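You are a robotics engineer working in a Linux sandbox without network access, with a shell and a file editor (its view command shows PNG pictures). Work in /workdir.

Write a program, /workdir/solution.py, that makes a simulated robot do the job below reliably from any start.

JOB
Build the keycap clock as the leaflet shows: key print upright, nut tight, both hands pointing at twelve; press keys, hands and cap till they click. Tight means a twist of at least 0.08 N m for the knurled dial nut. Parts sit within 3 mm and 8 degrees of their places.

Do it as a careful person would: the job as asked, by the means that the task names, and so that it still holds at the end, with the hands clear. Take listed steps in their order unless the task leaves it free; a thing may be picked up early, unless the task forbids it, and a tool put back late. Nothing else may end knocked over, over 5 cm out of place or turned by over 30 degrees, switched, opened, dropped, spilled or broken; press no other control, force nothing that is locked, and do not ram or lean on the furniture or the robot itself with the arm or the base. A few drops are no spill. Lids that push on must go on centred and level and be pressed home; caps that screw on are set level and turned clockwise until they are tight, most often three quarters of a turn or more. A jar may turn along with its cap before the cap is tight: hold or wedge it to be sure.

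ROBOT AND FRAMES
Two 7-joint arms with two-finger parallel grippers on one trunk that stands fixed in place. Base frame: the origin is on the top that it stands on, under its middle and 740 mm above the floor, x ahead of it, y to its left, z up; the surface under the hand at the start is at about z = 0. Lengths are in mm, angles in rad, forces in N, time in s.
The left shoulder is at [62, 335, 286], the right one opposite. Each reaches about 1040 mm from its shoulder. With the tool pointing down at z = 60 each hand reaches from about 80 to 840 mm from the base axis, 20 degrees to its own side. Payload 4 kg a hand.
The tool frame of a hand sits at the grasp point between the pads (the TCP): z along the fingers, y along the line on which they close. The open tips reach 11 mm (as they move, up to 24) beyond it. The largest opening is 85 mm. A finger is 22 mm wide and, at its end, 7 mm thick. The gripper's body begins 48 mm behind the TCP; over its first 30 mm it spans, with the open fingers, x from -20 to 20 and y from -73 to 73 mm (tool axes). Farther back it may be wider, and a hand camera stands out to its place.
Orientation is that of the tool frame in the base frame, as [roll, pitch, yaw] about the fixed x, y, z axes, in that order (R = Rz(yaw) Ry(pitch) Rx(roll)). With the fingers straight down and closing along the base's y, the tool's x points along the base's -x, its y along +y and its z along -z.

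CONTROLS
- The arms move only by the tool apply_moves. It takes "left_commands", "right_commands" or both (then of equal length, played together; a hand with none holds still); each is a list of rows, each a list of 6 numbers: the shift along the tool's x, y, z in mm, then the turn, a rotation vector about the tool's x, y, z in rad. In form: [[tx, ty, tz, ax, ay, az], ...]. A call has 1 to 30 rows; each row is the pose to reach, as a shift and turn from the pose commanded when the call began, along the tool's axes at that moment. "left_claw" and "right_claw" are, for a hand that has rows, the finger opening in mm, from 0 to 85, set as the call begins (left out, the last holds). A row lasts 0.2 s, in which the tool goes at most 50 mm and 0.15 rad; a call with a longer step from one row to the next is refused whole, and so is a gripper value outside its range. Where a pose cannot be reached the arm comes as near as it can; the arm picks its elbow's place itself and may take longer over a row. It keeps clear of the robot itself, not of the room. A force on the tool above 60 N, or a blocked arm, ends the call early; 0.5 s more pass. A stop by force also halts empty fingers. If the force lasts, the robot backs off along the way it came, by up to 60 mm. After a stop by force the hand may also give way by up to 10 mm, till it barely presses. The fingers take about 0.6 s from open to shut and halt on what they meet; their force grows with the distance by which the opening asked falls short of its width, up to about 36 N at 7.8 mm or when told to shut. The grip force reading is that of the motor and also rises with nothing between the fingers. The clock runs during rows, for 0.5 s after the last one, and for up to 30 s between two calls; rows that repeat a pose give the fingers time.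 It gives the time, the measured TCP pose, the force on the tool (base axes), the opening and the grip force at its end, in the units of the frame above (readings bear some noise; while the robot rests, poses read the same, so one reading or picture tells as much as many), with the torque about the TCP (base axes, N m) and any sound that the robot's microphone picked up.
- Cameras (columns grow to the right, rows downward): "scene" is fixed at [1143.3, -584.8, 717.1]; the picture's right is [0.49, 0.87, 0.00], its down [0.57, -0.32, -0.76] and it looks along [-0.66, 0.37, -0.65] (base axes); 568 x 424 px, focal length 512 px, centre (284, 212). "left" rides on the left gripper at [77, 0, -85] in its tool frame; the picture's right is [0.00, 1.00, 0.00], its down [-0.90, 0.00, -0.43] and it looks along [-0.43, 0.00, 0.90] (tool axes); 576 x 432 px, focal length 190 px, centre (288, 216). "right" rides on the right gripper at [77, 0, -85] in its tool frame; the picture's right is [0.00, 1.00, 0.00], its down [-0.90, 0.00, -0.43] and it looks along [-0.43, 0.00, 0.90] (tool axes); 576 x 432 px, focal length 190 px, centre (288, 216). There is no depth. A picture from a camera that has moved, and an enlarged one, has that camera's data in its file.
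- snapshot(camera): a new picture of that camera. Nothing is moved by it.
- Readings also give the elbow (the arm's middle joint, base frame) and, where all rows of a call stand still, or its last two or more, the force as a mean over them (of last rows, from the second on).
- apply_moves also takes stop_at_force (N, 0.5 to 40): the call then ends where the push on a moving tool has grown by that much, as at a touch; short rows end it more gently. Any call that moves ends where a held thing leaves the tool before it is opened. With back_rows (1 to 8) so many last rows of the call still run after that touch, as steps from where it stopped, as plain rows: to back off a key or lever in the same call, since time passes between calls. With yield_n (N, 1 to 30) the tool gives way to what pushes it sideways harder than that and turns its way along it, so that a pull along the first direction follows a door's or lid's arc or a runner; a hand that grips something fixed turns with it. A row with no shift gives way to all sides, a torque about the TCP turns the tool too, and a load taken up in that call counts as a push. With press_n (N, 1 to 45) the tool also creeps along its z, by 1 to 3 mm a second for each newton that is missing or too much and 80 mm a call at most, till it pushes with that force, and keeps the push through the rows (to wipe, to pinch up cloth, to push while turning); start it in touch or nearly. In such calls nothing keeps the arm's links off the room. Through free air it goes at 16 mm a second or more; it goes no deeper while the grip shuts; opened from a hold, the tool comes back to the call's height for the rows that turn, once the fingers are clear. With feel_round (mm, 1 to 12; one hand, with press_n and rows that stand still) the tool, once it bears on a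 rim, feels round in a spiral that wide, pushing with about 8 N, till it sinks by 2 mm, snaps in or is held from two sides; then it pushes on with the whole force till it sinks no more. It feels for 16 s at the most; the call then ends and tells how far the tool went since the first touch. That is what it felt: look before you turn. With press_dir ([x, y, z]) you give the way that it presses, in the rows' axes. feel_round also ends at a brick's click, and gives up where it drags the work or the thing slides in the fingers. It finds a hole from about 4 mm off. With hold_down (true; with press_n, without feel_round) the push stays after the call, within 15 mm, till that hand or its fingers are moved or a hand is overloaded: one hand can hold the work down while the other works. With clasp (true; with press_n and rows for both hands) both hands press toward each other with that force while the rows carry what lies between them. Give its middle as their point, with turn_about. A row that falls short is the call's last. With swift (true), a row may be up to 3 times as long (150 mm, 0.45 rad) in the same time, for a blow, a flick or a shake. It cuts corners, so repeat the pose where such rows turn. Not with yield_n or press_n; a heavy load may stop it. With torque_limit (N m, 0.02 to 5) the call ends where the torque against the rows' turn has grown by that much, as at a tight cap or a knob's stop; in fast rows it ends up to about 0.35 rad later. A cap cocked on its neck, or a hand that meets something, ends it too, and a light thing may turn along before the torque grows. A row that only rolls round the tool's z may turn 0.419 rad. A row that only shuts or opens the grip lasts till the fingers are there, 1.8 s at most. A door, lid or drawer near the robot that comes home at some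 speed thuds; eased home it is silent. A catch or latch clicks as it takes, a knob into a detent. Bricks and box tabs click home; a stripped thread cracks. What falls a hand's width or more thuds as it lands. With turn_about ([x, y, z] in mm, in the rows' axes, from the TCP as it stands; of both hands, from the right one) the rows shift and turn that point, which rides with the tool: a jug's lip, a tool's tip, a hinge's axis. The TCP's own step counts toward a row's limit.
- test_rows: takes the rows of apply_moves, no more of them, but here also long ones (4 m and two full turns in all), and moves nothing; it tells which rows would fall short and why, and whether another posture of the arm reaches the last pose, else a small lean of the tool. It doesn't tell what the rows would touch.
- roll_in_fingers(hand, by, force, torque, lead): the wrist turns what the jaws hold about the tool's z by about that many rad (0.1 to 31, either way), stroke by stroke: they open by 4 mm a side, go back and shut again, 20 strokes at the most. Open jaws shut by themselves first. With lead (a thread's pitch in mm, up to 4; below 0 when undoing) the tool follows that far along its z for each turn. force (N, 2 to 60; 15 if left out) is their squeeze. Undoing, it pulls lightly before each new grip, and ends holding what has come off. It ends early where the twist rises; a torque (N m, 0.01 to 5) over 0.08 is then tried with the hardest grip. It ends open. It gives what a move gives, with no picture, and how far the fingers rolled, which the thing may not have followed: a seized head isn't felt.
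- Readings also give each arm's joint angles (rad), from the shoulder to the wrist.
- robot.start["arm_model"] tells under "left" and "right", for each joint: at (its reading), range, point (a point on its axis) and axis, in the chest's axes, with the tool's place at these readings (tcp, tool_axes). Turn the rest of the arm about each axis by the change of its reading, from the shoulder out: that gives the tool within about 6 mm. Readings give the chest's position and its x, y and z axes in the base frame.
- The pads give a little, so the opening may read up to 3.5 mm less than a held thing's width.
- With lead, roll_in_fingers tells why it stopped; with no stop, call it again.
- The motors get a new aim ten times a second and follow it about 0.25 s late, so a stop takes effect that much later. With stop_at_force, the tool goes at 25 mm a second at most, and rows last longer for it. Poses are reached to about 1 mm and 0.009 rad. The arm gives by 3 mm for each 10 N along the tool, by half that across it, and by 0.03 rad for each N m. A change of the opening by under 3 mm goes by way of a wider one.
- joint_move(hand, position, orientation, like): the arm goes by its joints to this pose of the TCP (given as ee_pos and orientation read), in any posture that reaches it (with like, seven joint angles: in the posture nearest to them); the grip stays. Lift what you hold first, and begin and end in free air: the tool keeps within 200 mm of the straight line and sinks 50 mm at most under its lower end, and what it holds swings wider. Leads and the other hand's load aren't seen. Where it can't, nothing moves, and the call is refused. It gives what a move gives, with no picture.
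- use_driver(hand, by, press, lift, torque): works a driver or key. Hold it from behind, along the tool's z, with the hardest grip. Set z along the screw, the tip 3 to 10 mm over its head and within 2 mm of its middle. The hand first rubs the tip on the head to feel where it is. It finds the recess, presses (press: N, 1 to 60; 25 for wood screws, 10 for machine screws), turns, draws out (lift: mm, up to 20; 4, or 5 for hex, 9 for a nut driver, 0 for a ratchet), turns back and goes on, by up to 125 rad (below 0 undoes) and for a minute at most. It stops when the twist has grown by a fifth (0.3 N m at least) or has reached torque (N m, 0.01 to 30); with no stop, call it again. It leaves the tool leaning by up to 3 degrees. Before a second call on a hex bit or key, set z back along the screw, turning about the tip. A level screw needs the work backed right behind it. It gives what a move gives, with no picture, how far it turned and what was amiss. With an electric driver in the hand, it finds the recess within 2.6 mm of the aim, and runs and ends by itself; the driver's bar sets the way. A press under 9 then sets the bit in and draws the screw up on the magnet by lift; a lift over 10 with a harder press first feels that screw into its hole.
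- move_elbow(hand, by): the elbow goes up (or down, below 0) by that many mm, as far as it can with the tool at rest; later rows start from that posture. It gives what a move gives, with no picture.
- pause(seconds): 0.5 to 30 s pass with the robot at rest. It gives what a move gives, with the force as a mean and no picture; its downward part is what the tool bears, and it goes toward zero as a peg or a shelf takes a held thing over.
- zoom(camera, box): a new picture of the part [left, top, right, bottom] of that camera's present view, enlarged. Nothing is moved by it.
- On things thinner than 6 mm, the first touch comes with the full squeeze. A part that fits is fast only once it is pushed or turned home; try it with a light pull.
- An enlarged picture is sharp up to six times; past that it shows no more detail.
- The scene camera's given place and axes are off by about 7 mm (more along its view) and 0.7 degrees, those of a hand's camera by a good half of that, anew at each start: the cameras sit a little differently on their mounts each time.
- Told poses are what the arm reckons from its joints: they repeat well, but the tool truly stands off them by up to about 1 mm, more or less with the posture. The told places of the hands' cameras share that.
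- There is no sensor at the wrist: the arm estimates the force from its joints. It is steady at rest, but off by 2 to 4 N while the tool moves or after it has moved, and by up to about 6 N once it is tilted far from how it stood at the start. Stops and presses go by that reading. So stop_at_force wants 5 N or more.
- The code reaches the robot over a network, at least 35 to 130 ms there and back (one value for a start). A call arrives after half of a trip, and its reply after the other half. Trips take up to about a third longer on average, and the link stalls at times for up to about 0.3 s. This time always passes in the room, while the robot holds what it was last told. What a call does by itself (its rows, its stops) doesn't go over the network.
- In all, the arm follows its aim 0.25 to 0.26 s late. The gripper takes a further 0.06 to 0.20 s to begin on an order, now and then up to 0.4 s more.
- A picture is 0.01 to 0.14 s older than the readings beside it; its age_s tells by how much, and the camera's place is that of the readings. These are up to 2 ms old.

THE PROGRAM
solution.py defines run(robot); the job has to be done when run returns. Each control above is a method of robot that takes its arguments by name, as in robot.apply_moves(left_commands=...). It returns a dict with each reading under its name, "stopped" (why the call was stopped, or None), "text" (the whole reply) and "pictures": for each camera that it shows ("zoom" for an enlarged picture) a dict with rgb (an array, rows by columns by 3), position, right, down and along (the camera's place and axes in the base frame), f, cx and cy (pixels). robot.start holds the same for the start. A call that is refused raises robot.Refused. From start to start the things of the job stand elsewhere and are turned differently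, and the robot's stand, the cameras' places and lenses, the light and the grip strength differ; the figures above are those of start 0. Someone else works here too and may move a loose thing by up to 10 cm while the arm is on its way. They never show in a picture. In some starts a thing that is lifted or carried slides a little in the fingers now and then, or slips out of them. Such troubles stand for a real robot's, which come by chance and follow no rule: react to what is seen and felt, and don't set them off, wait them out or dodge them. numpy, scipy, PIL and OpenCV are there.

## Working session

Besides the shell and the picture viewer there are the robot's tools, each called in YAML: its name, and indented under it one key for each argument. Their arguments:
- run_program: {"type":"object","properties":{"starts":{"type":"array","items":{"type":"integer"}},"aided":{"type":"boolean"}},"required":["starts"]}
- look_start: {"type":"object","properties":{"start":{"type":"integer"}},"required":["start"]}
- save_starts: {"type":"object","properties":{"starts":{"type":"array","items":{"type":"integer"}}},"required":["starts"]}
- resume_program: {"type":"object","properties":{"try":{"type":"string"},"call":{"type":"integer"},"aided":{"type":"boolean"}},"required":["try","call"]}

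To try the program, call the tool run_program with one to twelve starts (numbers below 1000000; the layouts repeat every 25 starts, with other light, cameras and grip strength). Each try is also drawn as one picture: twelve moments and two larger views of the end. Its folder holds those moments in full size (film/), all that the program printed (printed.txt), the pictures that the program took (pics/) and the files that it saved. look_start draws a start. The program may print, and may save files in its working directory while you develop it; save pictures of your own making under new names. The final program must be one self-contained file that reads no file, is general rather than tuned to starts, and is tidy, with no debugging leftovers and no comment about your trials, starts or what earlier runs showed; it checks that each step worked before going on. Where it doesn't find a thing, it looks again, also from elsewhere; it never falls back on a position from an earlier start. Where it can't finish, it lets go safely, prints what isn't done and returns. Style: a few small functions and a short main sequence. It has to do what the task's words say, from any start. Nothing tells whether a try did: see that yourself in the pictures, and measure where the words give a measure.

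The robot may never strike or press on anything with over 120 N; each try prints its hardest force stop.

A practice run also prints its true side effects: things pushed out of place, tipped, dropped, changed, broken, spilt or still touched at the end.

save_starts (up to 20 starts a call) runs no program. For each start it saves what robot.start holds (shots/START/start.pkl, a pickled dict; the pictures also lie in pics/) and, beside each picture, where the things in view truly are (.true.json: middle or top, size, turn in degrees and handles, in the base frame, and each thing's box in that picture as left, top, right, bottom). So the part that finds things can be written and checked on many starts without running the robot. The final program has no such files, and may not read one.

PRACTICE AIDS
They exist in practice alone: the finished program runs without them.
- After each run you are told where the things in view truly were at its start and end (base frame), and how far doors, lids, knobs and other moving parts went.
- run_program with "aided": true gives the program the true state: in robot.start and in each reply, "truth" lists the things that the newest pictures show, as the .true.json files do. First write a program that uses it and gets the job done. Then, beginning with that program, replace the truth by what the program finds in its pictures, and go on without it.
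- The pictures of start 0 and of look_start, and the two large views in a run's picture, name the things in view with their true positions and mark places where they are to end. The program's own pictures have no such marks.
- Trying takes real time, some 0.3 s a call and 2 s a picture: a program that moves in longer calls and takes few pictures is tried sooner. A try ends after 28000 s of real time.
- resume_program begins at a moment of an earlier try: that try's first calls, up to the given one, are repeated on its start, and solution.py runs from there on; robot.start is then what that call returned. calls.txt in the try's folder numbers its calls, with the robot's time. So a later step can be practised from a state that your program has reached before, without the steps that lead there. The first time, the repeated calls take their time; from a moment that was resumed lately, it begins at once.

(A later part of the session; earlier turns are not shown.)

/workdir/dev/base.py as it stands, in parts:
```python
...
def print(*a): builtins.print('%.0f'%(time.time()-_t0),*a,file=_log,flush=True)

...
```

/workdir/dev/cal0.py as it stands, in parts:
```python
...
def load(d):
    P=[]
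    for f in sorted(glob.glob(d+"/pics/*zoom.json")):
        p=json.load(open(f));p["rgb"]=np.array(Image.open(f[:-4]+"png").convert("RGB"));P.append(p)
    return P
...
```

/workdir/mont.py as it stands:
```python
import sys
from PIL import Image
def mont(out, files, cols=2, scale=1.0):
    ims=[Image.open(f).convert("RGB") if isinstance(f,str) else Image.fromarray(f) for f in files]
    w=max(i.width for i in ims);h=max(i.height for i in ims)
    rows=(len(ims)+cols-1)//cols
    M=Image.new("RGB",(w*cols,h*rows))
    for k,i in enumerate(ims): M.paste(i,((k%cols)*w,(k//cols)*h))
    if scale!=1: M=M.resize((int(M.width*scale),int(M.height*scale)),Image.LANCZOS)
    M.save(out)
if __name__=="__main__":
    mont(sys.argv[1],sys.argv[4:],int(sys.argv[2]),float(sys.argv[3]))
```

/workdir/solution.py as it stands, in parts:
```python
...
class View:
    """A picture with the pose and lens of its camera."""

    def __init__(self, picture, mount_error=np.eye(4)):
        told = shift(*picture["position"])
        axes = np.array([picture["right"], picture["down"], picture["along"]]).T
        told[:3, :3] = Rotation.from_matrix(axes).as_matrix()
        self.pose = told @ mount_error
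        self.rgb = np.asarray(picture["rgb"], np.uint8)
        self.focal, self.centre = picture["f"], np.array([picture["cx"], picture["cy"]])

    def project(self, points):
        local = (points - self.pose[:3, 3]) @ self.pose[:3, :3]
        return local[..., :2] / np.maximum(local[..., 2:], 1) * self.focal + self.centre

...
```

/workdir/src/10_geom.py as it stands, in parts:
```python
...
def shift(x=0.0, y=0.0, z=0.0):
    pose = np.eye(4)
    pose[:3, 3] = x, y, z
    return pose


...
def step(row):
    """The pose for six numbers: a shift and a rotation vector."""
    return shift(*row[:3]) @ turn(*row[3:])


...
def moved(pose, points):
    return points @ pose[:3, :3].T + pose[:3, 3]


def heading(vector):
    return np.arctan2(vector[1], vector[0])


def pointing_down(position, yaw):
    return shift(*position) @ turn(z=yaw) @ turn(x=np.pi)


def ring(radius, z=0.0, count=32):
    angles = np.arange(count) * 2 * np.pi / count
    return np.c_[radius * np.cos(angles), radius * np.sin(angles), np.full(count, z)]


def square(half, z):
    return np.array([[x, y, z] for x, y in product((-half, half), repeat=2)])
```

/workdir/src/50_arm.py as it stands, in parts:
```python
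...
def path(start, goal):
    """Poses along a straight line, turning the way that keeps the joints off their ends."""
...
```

View /workdir/tmp/a.png

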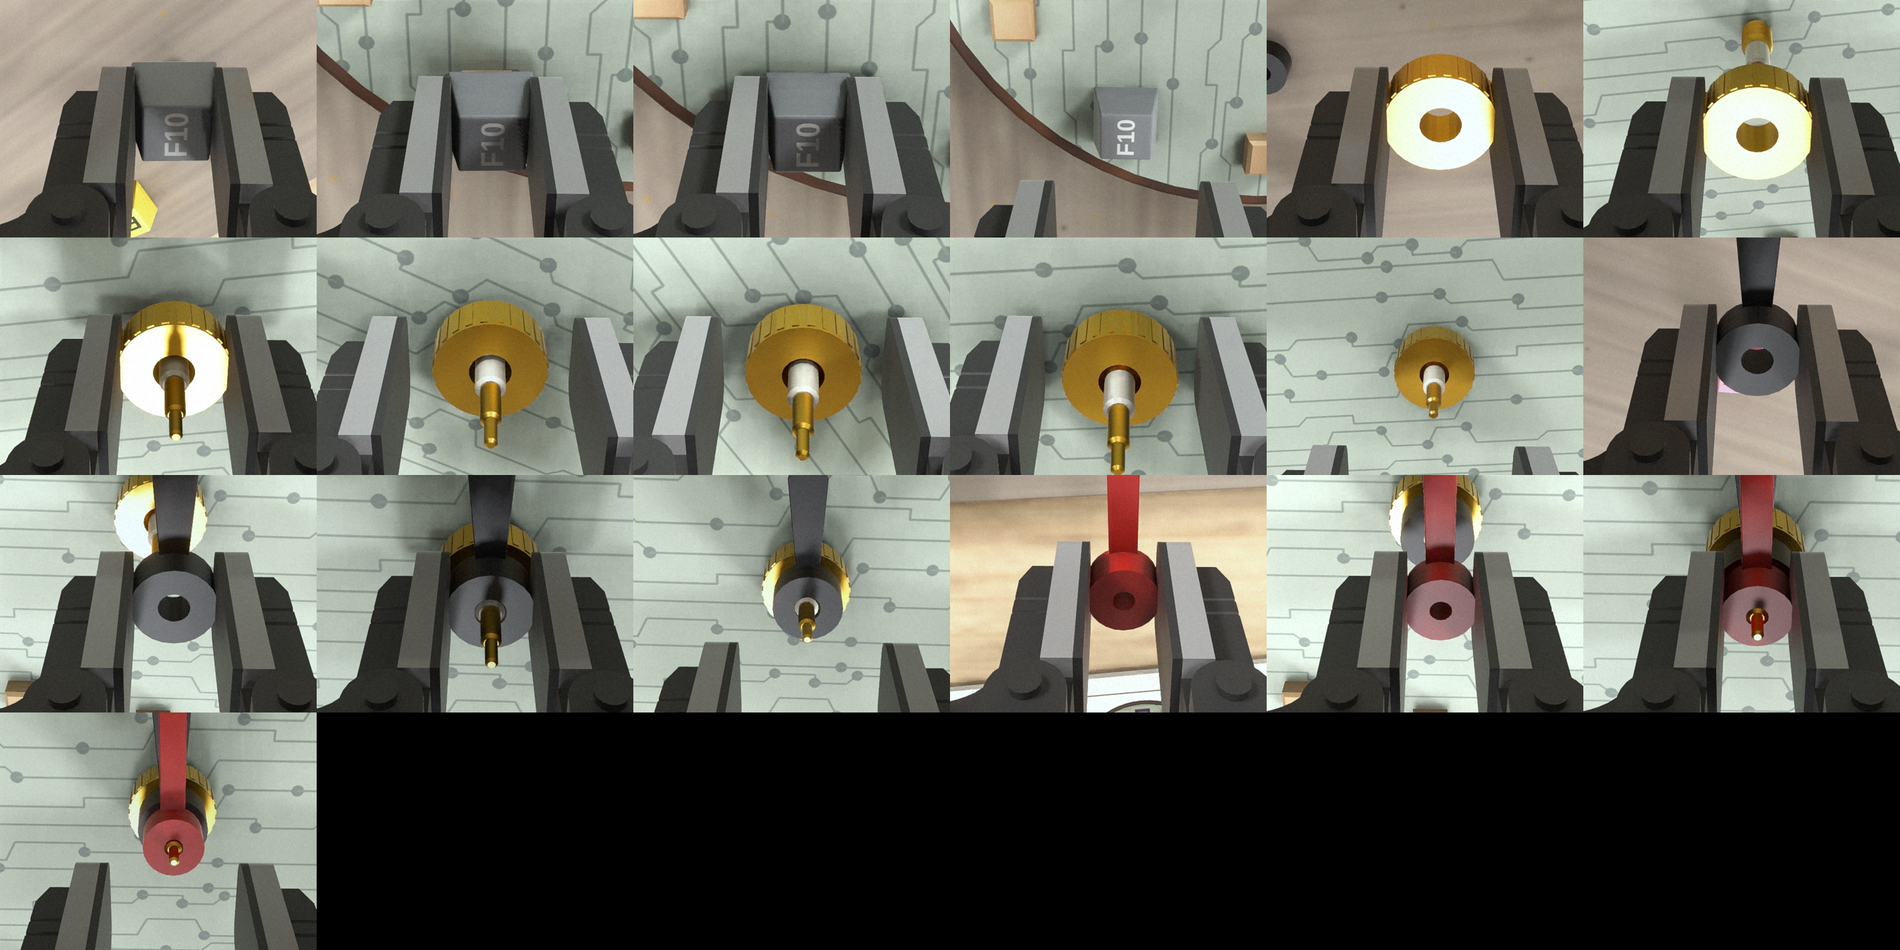

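```bash
cd /workdir && python3 mont.py tmp/a.png 3 0.9 $(for d in runs/011_start3 runs/011_start6 runs/011_start8; do ls $d/pics/*zoom.png | head -3; done)
```

```text
(no output)
```

View /workdir/tmp/a.png

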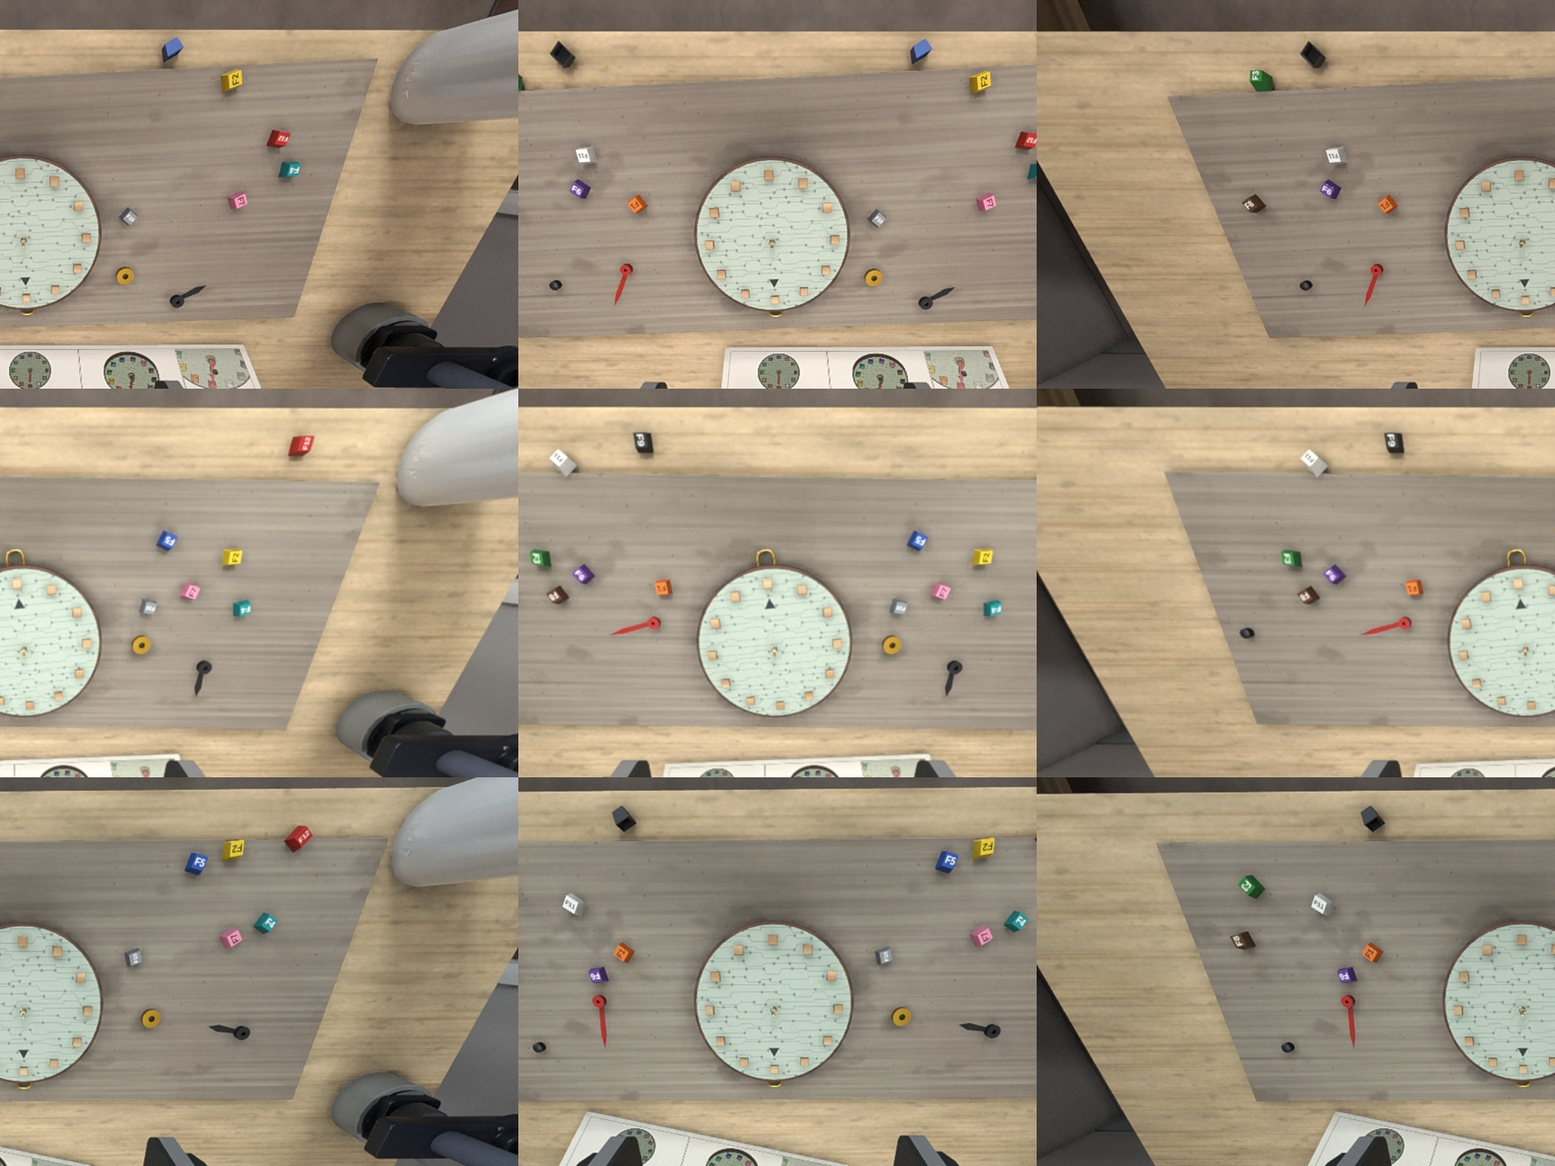

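```bash
cd /workdir && cat > src/20_parts.py <<'EOF'
# ---------------------------------------------------------------- the kit

def cylinder(radius, bottom, top, count=32):
    return np.r_[ring(radius, bottom, count), ring(radius, top, count)]


def clock_hand(hub, bore, root, belly, belly_at, length):
    outline = [(-root, hub + 2), (root, hub + 2), (-belly, belly_at), (belly, belly_at), (0, length)]
    blade = np.array([[x, y, z] for (x, y), z in product(outline, (0.7, 1.4))])
    return [ConvexHull(cylinder(hub, 0, 8.4)), ConvexHull(cylinder(bore, 8.39, 8.4)), ConvexHull(blade)]


@dataclass(eq=False)
class Part:
    name: str
    kind: str
    solids: list  # convex pieces of its shape
    colour: tuple  # see tones(), relative to the dial's face
    seat: tuple  # its place in the dial's frame
    width: float
    height: float

    @property
    def points(self):
        return np.concatenate([solid.points for solid in self.solids])

    def middle(self, pose):
        return moved(pose, np.array([0, 0, self.height / 2]))


def keycap(hour, colour):
    angle = hour * np.pi / 6
    shape = [ConvexHull(np.r_[square(8.95, 0), square(6.6, 13)])]
    return Part(f"key F{hour}", "key", shape, colour, (80 * np.sin(angle), 80 * np.cos(angle), 0), 18, 13)


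KEY_COLOURS = [(0, 0, 0)] * 12
KEYS = [keycap(hour, colour) for hour, colour in enumerate(KEY_COLOURS, 1)]
NUT = Part("dial nut", "nut", [ConvexHull(cylinder(11.6, 0, 8.4)), ConvexHull(cylinder(4.2, 8.39, 8.4))],
           (0, 0, 0), (0, 0, 0), 23.2, 8.4)
HOUR_HAND = Part("hour hand", "hand", clock_hand(9, 3.2, 3.45, 5.1, 31.8, 46),
                 (0, 0, 0), (0, 0, 10.2), 18, 8.4)
MINUTE_HAND = Part("minute hand", "hand", clock_hand(7.5, 2.2, 3.0, 3.5, 46, 66),
                   (0, 0, 0), (0, 0, 19.2), 15, 8.4)
CAP = Part("cap", "cap", [ConvexHull(np.r_[cylinder(6.55, 0, 9), ring(3.5, 10.2), [[0, 0, 10.7]]])],
           (0, 0, 0), (0, 0, 28.2), 13, 10)
PARTS = KEYS + [NUT, HOUR_HAND, MINUTE_HAND, CAP]  # in the leaflet's order

DIAL_RADIUS, FACE_RADIUS, DIAL_THICKNESS = 100.0, 96.0, 24.0
MARK = np.array([[x, y, z] for (x, y), z in product([(-6, 50), (6, 50), (0, 62)], (0, 0.01))])
STUB = np.r_[square(5.5, 0), square(5.5, 4.3)]


EOF
cat > src/30_view.py <<'EOF'
# ---------------------------------------------------------------- pictures

class View:
    """A picture with the pose and lens of its camera."""

    def __init__(self, picture, mount_error=np.eye(4)):
        told = shift(*picture["position"])
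        axes = np.array([picture["right"], picture["down"], picture["along"]]).T
        told[:3, :3] = Rotation.from_matrix(axes).as_matrix()
        self.pose = told @ mount_error
        self.rgb = np.asarray(picture["rgb"], np.uint8)
        self.focal, self.centre = picture["f"], np.array([picture["cx"], picture["cy"]]) - 0.5

    def project(self, points):
        local = (points - self.pose[:3, 3]) @ self.pose[:3, :3]
        return local[..., :2] / np.maximum(local[..., 2:], 1) * self.focal + self.centre

    def covers(self, pixels, border=0):
        return ((pixels >= border) & (pixels <= np.array(self.rgb.shape[1::-1]) - 1 - border)).all(-1)

    def colours(self, points):
        """The colours seen at a two-dimensional array of points."""
        return sample(self.rgb, self.project(points))


def sample(image, pixels):
    return cv2.remap(image, pixels.astype(np.float32), None, cv2.INTER_LINEAR,
                     borderMode=cv2.BORDER_REPLICATE)


def grid(xs, ys, z):
    return np.stack(np.meshgrid(xs, ys, [z]), -1)[:, :, 0].astype(float)


def tones(rgb):
    """Redness, blueness and brightness on a log scale, so that light only adds an offset."""
    red, green, blue = np.moveaxis(np.log(np.asarray(rgb, np.float32) + 15), -1, 0)
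    return np.stack([red - green, blue - green, (red + green + blue) / 3], -1)


def disc(diameter):
    return cv2.getStructuringElement(cv2.MORPH_ELLIPSE, (int(diameter) | 1,) * 2)


def standing_out(rgb, px_per_mm):
    """Marks what is small and differs from the surface around it, leaving out shadows."""
    surface = cv2.medianBlur(rgb, min(int(50 * px_per_mm) | 1, 255))
    change = tones(cv2.GaussianBlur(rgb.astype(np.float32), (0, 0), 0.5 + 0.2 * px_per_mm)) - tones(surface)
    light = change[..., 2]
    contrast = np.hypot(norm(change[..., :2], axis=-1) / 0.07,
                        np.where(light > 0, np.minimum(light / 0.25, 2), light / 0.4))
    body = cv2.morphologyEx(contrast, cv2.MORPH_OPEN, disc(4 * px_per_mm))
    level = np.clip(0.4 * cv2.dilate(body, np.ones((int(10 * px_per_mm),) * 2)), 1, 2.2)
    mask = cv2.morphologyEx(np.uint8(contrast > level), cv2.MORPH_CLOSE, disc(px_per_mm))
    return cv2.morphologyEx(mask, cv2.MORPH_OPEN, disc(2.5 * px_per_mm))


def patches(mask, least, most):
    """The pixels (column, row) of each connected patch whose area lies within the limits."""
    count, labels, stats, _ = cv2.connectedComponentsWithStats(np.uint8(mask))
    return [np.argwhere(labels == i)[:, ::-1] for i in range(1, count) if least < stats[i, 4] < most]


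def visible_edges(solid, pose, view):
    """Points along the visible edges of a convex solid, with the edges' normals in the picture."""
    planes = solid.equations
    front = planes[:, :3] @ moved(inv(pose), view.pose[:3, 3]) + planes[:, 3] > 0
    pixels = view.project(moved(pose, solid.points))
    points, normals = [], []
    for face in np.flatnonzero(front):
        for corner, other in enumerate(solid.neighbors[face]):
            if not front[other] or (other > face and planes[face, :3] @ planes[other, :3] < 0.7):
                a, b = solid.simplices[face, corner - 1], solid.simplices[face, corner - 2]
                along = pixels[b] - pixels[a]
                count = int(min(norm(along), 400) / 5) + 1
                shares = (np.arange(count)[:, None] + 0.5) / count
                points.extend(solid.points[a] + shares * (solid.points[b] - solid.points[a]))
                normals.extend([along[::-1] * [1, -1] / (norm(along) + 1e-9)] * count)
    return np.array(points), np.array(normals)


def match_edges(solids, pose, view, reach):
    """For each point on the model's edges: the sharpest step in colour across it, within reach."""
    points, normals = map(np.concatenate, zip(*(visible_edges(s, pose, view) for s in solids)))
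    pixels = view.project(moved(pose, points))
    offsets = np.arange(-reach - 1, reach + 1.01, 0.25)
    across = pixels[:, None] + normals[:, None] * offsets[:, None]
    sideways = (normals[:, ::-1] * [1, -1])[:, None]
    image = np.sqrt(view.rgb.astype(np.float32))
    profile = np.mean([sample(image, across + k * sideways) for k in range(-3, 4)], axis=0)
    steps = norm(profile[:, 8:] - profile[:, :-8], axis=2)
    offsets = offsets[4:-4]
    best = (steps * (1 - 0.4 * (offsets / reach) ** 4)).argmax(1)
    weights = np.clip(steps.max(1) / 0.5 - 0.3, 0, 1) * view.covers(pixels, 3)
    return points, normals, pixels + normals * offsets[best, None], weights


def edge_misses(pose, view, match):
    points, normals, found, _ = match
    return ((view.project(moved(pose, points)) - found) * normals).sum(1)


def fit_edges(solids, pose, views, reaches=(6, 3, 2), free=range(6)):
    """Moves a model onto the edges in the views. Gives its pose and the share of edges that fit."""
    def varied(change):
        row = np.zeros(6)
        row[list(free)] = change
        return pose @ step(row * [1, 1, 1, 0.05, 0.05, 0.05])

    def residuals(change):
        trial = varied(change)
        return np.concatenate([0.3 * change] + [m[3] * edge_misses(trial, v, m) for v, m in pairs])

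    for reach in reaches:
        pairs = [(view, match_edges(solids, pose, view, reach)) for view in views]
        pose = varied(least_squares(residuals, np.zeros(len(free)), loss="cauchy",
                                    f_scale=reach / 3, ftol=1e-4).x)
    pairs = [(view, match_edges(solids, pose, view, 5)) for view in views]
    return pose, np.concatenate([m[3] * (abs(edge_misses(pose, v, m)) < 1.8) for v, m in pairs]).mean()


def fit_outlines(part, near, views, outlines):
    """Poses in which the part casts the outlines seen, the best first."""
    directions = ring(1, count=36)[:, :2].T
    extents = [(outline @ directions).max(0) for outline in outlines]
    hull = part.points[ConvexHull(part.points).vertices]
    origin = (hull.min(0) + hull.max(0)) / 2

    def misses(points):
        return [(view.project(points) @ directions).max(-2) - e for view, e in zip(views, extents)]

    middle = least_squares(lambda p: np.concatenate([directions @ m for m in misses(p[None])]), near).x
    spins = {"key": np.arange(0, 90, 22.5), "hand": np.arange(0, 360, 90)}.get(part.kind, [0])
    poses = []
    for tilt in (0, 25, 50, 75, 100, 125, 150, 180):
        angles = list(product(np.arange(0, 360, 15), [tilt], spins))
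        turns = Rotation.from_euler("ZXZ", angles, degrees=True)
        gaps = misses((hull - origin) @ turns.inv().as_matrix() + middle)
        costs = sum(((g - g @ directions.T @ directions / 18) ** 2).sum(1) for g in gaps)
        start = step(np.r_[middle, turns[int(costs.argmin())].as_rotvec()])
        found = least_squares(lambda row: np.concatenate(misses(moved(start @ step(row), hull - origin))),
                              np.zeros(6), x_scale=[1, 1, 1, 0.1, 0.1, 0.1], loss="cauchy", f_scale=2,
                              max_nfev=15)
        poses.append((found.cost, start @ step(found.x) @ shift(*-origin)))
    return [pose for _, pose in sorted(poses, key=lambda pair: pair[0])]


EOF
cat > dev/off.py <<'EOF'
import glob,pickle,sys,time
exec("".join(open(f).read() for f in sorted(glob.glob("/workdir/src/*.py"))))
sys.path.insert(0,"/workdir"); from mont import mont
np.set_printoptions(precision=2,suppress=True,linewidth=200)
def mk(d,old=False):
    v=View.__new__(View);v.__dict__.update(d)
    if isinstance(v.rgb,bytes): v.rgb=cv2.imdecode(np.frombuffer(v.rgb,np.uint8),1)
    if old: v.centre=v.centre-.5
    return v
def draw(view,solids,pose,size=200,extra=None,margin=1.4):
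    uv=np.concatenate([view.project(moved(pose,visible_edges(s,pose,view)[0])) for s in solids]);uv=uv[view.covers(uv)]
    if not len(uv): return cv2.resize(view.rgb,(size,size))
    c=(uv.min(0)+uv.max(0))/2;k=size/margin/np.ptp(uv,axis=0).max()
    im=view.rgb.copy()
    if extra is not None: cv2.polylines(im,[cv2.convexHull(extra.astype(np.int32))],True,(255,0,255))
    im=cv2.warpAffine(im,np.array([[k,0,size/2-k*c[0]],[0,k,size/2-k*c[1]]]),(size,size),flags=cv2.INTER_CUBIC)
    for u in (uv-c)*k+size/2: cv2.circle(im,tuple(int(round(a)) for a in u),0,(0,255,255),-1)
    return im
def label(im,t): cv2.putText(im,t,(2,12),0,.42,(0,0,0),3);cv2.putText(im,t,(2,12),0,.42,(255,255,0),1);return im
EOF
cat > dev/t1.py <<'EOF'
from off import *
ims=[];res={}
for s in (2,3,4,6,8,11):
    D=pickle.load(open(f"runs/011_start{s}/out.pkl","rb"))[3:];E=[];t0=time.time()
    for i,part in enumerate(PARTS[:15]):
        t=D[2*i][1];c=np.array(t["centre"]);V=[mk(d[2],1) for d in D[2*i:2*i+2]];O=[]
        for v in V:
            k=v.focal/norm(v.pose[:3,3]-c)
            ps=patches(standing_out(v.rgb,k),60*k*k,2000*k*k)
            O.append(min(ps,key=lambda p:norm(p.mean(0)-v.project(c))))
        fits=[fit_edges(part.solids,p,V) for p in fit_outlines(part,c,V,O)[:4]]
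        pose,sc=max(fits,key=lambda f:f[1]);res[s,i]=pose
        tilt=np.degrees(np.arccos(pose[2,2]));dy=(np.degrees(heading(pose[:,0]))-t["yaw"]+45)%90-45
        E.append([sc,tilt-t["tilt"],dy if i!=12 else 0,*(part.middle(pose)-c if i<13 else [0,0,0])])
        if sc<.7 or abs(tilt-t["tilt"])>4 or t["tilt"]:
            print(s,part.name,np.array(E[-1]),t["tilt"],[(round(f[1],2),int(np.degrees(np.arccos(f[0][2,2])))) for f in fits])
            for v,o in zip(V,O): ims.append(label(draw(v,part.solids,pose,150,o),f"{s} {i+1}"))
    print(s,np.median(E,0),time.time()-t0)
mont("tmp/a.png",ims[:60],12)
pickle.dump(res,open("tmp/poses.pkl","wb"))
EOF
python3 dev/t1.py | sed 's/np.float64//g'
```

```text
2 key F1 [ 0.86  6.69  0.44  1.49 -1.49  7.84] 0 [(np.float32(0.86), 6), (np.float32(0.83), 8), (np.float32(0.59), 108), (np.float32(0.59), 108)]
2 key F3 [  0.82 167.21   0.31   0.94  -1.36  -1.82] 0 [(np.float32(0.81), 6), (np.float32(0.81), 6), (np.float32(0.76), 158), (np.float32(0.82), 167)]
2 key F10 [0.66 1.2  0.09 0.71 0.56 4.  ] 0 [(np.float32(0.53), 141), (np.float32(0.54), 141), (np.float32(0.66), 1), (np.float32(0.66), 1)]
2 key F11 [  0.82 162.81  -2.01   2.27  -1.11  -0.32] 0 [(np.float32(0.5), 91), (np.float32(0.52), 89), (np.float32(0.42), 101), (np.float32(0.82), 162)]
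2 key F12 [  0.25 -84.21 -21.29  48.98 -17.94  80.38] 180 [(np.float32(0.25), 95), (np.float32(0.22), 74), (np.float32(0.22), 19), (np.float32(0.15), 133)]
2 hour hand [  0.62 170.27  -0.92   0.     0.     0.  ] 0 [(np.float32(0.62), 170), (np.float32(0.62), 170), (np.float32(0.62), 170), (np.float32(0.61), 170)]
2 [ 0.91  1.74 -0.07  1.59 -1.36  8.15] 3.0024402141571045
3 key F3 [ 0.86 -0.79 -0.38 -3.49  7.95 -3.62] 32 [(np.float32(0.86), 31), (np.float32(0.5), 167), (np.float32(0.44), 68), (np.float32(0.41), 9)]
3 key F5 [  0.21  -9.33 -28.35  -1.87  -3.37  53.47] 100 [(np.float32(0.21), 90), (np.float32(0.17), 97), (np.float32(0.12), 109), (np.float32(0.1), 85)]
3 key F9 [   0.36 -112.59   40.98   -5.28  -10.38   33.33] 180 [(np.float32(0.36), 67), (np.float32(0.15), 117), (np.float32(0.26), 107), (np.float32(0.21), 94)]
3 key F10 [ 0.68  4.45  0.12 -6.2   6.38 -5.27] 0 [(np.float32(0.68), 4), (np.float32(0.58), 150), (np.float32(0.64), 153), (np.float32(0.6), 11)]
3 key F11 [ 0.72 24.74  0.54 -4.36 10.15 -8.29] 0 [(np.float32(0.71), 24), (np.float32(0.72), 24), (np.float32(0.55), 127), (np.float32(0.46), 38)]
3 [ 0.92  1.54  0.12 -4.32  6.09 -3.93] 2.853616714477539
4 key F9 [ 0.33 40.63 23.34  6.74  8.   -9.12] 0 [(np.float32(0.26), 134), (np.float32(0.31), 18), (np.float32(0.33), 40), (np.float32(0.31), 154)]
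4 [ 0.92  0.87  0.13 -0.15  4.34 -2.3 ] 2.7869186401367188
6 key F1 [ 0.81  7.13 -0.    0.02 -1.28  4.04] 0 [(np.float32(0.79), 7), (np.float32(0.81), 7), (np.float32(0.62), 108), (np.float32(0.61), 108)]
6 key F6 [  0.73 161.76   1.2    0.53  -0.72  -4.33] 0 [(np.float32(0.73), 6), (np.float32(0.73), 6), (np.float32(0.73), 161), (np.float32(0.64), 149)]
6 key F9 [  0.67 132.82  -2.92  -0.34   2.03  -2.26] 0 [(np.float32(0.65), 26), (np.float32(0.65), 26), (np.float32(0.67), 132), (np.float32(0.66), 132)]
6 key F11 [ 0.61 34.42  1.12 -0.41 -0.05  5.85] 27 [(np.float32(0.6), 61), (np.float32(0.61), 61), (np.float32(0.34), 45), (np.float32(0.34), 45)]
6 dial nut [ 0.84  7.91  0.    0.92 -2.89  5.96] 0 [(np.float32(0.5), 162), (np.float32(0.84), 7), (np.float32(0.46), 152), (np.float32(0.63), 11)]
6 [ 0.84  2.49  0.05  0.   -2.31  5.22] 2.7976834774017334
8 key F1 [  0.81 166.85  -0.13   3.18  -5.11  -9.56] 0 [(np.float32(0.75), 8), (np.float32(0.75), 8), (np.float32(0.63), 156), (np.float32(0.81), 166)]
8 key F6 [ 0.74  8.95 -0.19  3.96 -5.1  -0.22] 0 [(np.float32(0.74), 8), (np.float32(0.74), 9), (np.float32(0.7), 109), (np.float32(0.71), 109)]
8 key F8 [ 0.69  1.43  0.54  4.1  -5.53  1.05] 0 [(np.float32(0.64), 17), (np.float32(0.69), 1), (np.float32(0.36), 88), (np.float32(0.64), 159)]
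8 key F9 [  0.22 -66.    17.53  -1.07  -4.95   5.94] 100 [(np.float32(0.12), 150), (np.float32(0.22), 33), (np.float32(0.18), 18), (np.float32(0.11), 168)]
8 key F10 [ 0.59 10.43 -0.53  4.25 -2.94 -4.04] 0 [(np.float32(0.59), 10), (np.float32(0.59), 10), (np.float32(0.51), 105), (np.float32(0.51), 105)]
8 key F11 [ 0.66 11.86 -0.78  3.14 -5.33 -1.19] 0 [(np.float32(0.6), 79), (np.float32(0.48), 97), (np.float32(0.51), 100), (np.float32(0.66), 11)]
8 key F12 [ 0.44 24.6  10.94  4.03 -7.19  1.26] 0 [(np.float32(0.44), 24), (np.float32(0.31), 81), (np.float32(0.32), 40), (np.float32(0.31), 42)]
8 dial nut [ 0.87  6.4   0.    6.21 -3.77  1.05] 0 [(np.float32(0.87), 6), (np.float32(0.7), 176), (np.float32(0.72), 176), (np.float32(0.85), 5)]
8 [ 0.87  2.22  0.07  3.38 -5.33  0.59] 2.852496385574341
11 key F1 [  0.86   7.56   0.4    1.6    1.95 -10.74] 0 [(np.float32(0.84), 7), (np.float32(0.86), 7), (np.float32(0.64), 150), (np.float32(0.71), 161)]
11 key F2 [  0.58  -0.07 -11.13   1.     1.68  -8.65] 100 [(np.float32(0.58), 99), (np.float32(0.37), 54), (np.float32(0.37), 53), (np.float32(0.46), 169)]
11 key F5 [  0.87   5.94  -0.08   1.8    2.25 -10.21] 0 [(np.float32(0.86), 5), (np.float32(0.87), 5), (np.float32(0.7), 108), (np.float32(0.7), 108)]
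11 key F7 [ 0.69  1.22 -0.16  0.01  1.85 -9.37] 0 [(np.float32(0.69), 1), (np.float32(0.69), 1), (np.float32(0.67), 147), (np.float32(0.65), 168)]
11 key F9 [  0.61  34.58   0.04   1.24   3.9  -15.33] 0 [(np.float32(0.58), 28), (np.float32(0.61), 34), (np.float32(0.55), 133), (np.float32(0.56), 134)]
11 key F11 [  0.75   7.5   -0.08   0.92   2.26 -10.74] 0 [(np.float32(0.59), 101), (np.float32(0.58), 101), (np.float32(0.75), 7), (np.float32(0.75), 7)]
11 [ 0.8   1.76 -0.08  0.92  1.95 -9.86] 2.7736191749572754
```

View /workdir/tmp/a.png

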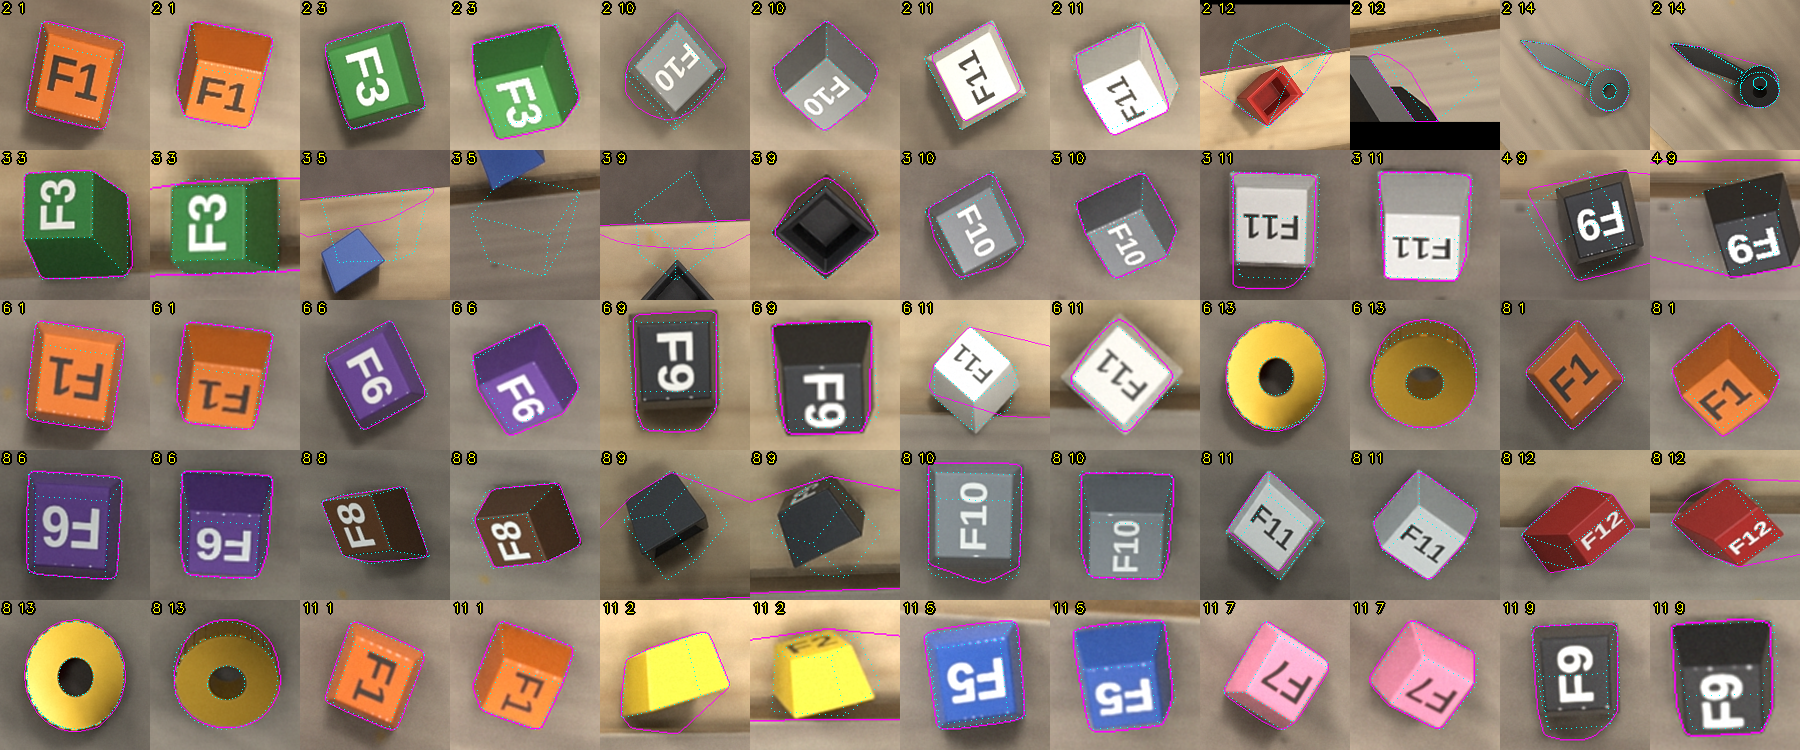

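```bash
cd /workdir && ls && wc -l src/*.py dev/*.py
```

```text
dev
mont.py
pics
runs
shots
solution.py
src
start0
tmp
   21 src/00_head.py
   44 src/10_geom.py
   53 src/20_parts.py
  147 src/30_view.py
  102 src/50_arm.py
   77 dev/base.py
   63 dev/cal0.py
   20 dev/collect.py
   28 dev/e1.py
   34 dev/e2.py
   21 dev/e3.py
   33 dev/e4.py
   31 dev/e5.py
   16 dev/e6.py
   52 dev/meas.py
    9 dev/meas2.py
   19 dev/off.py
   20 dev/t1.py
  790 total
```

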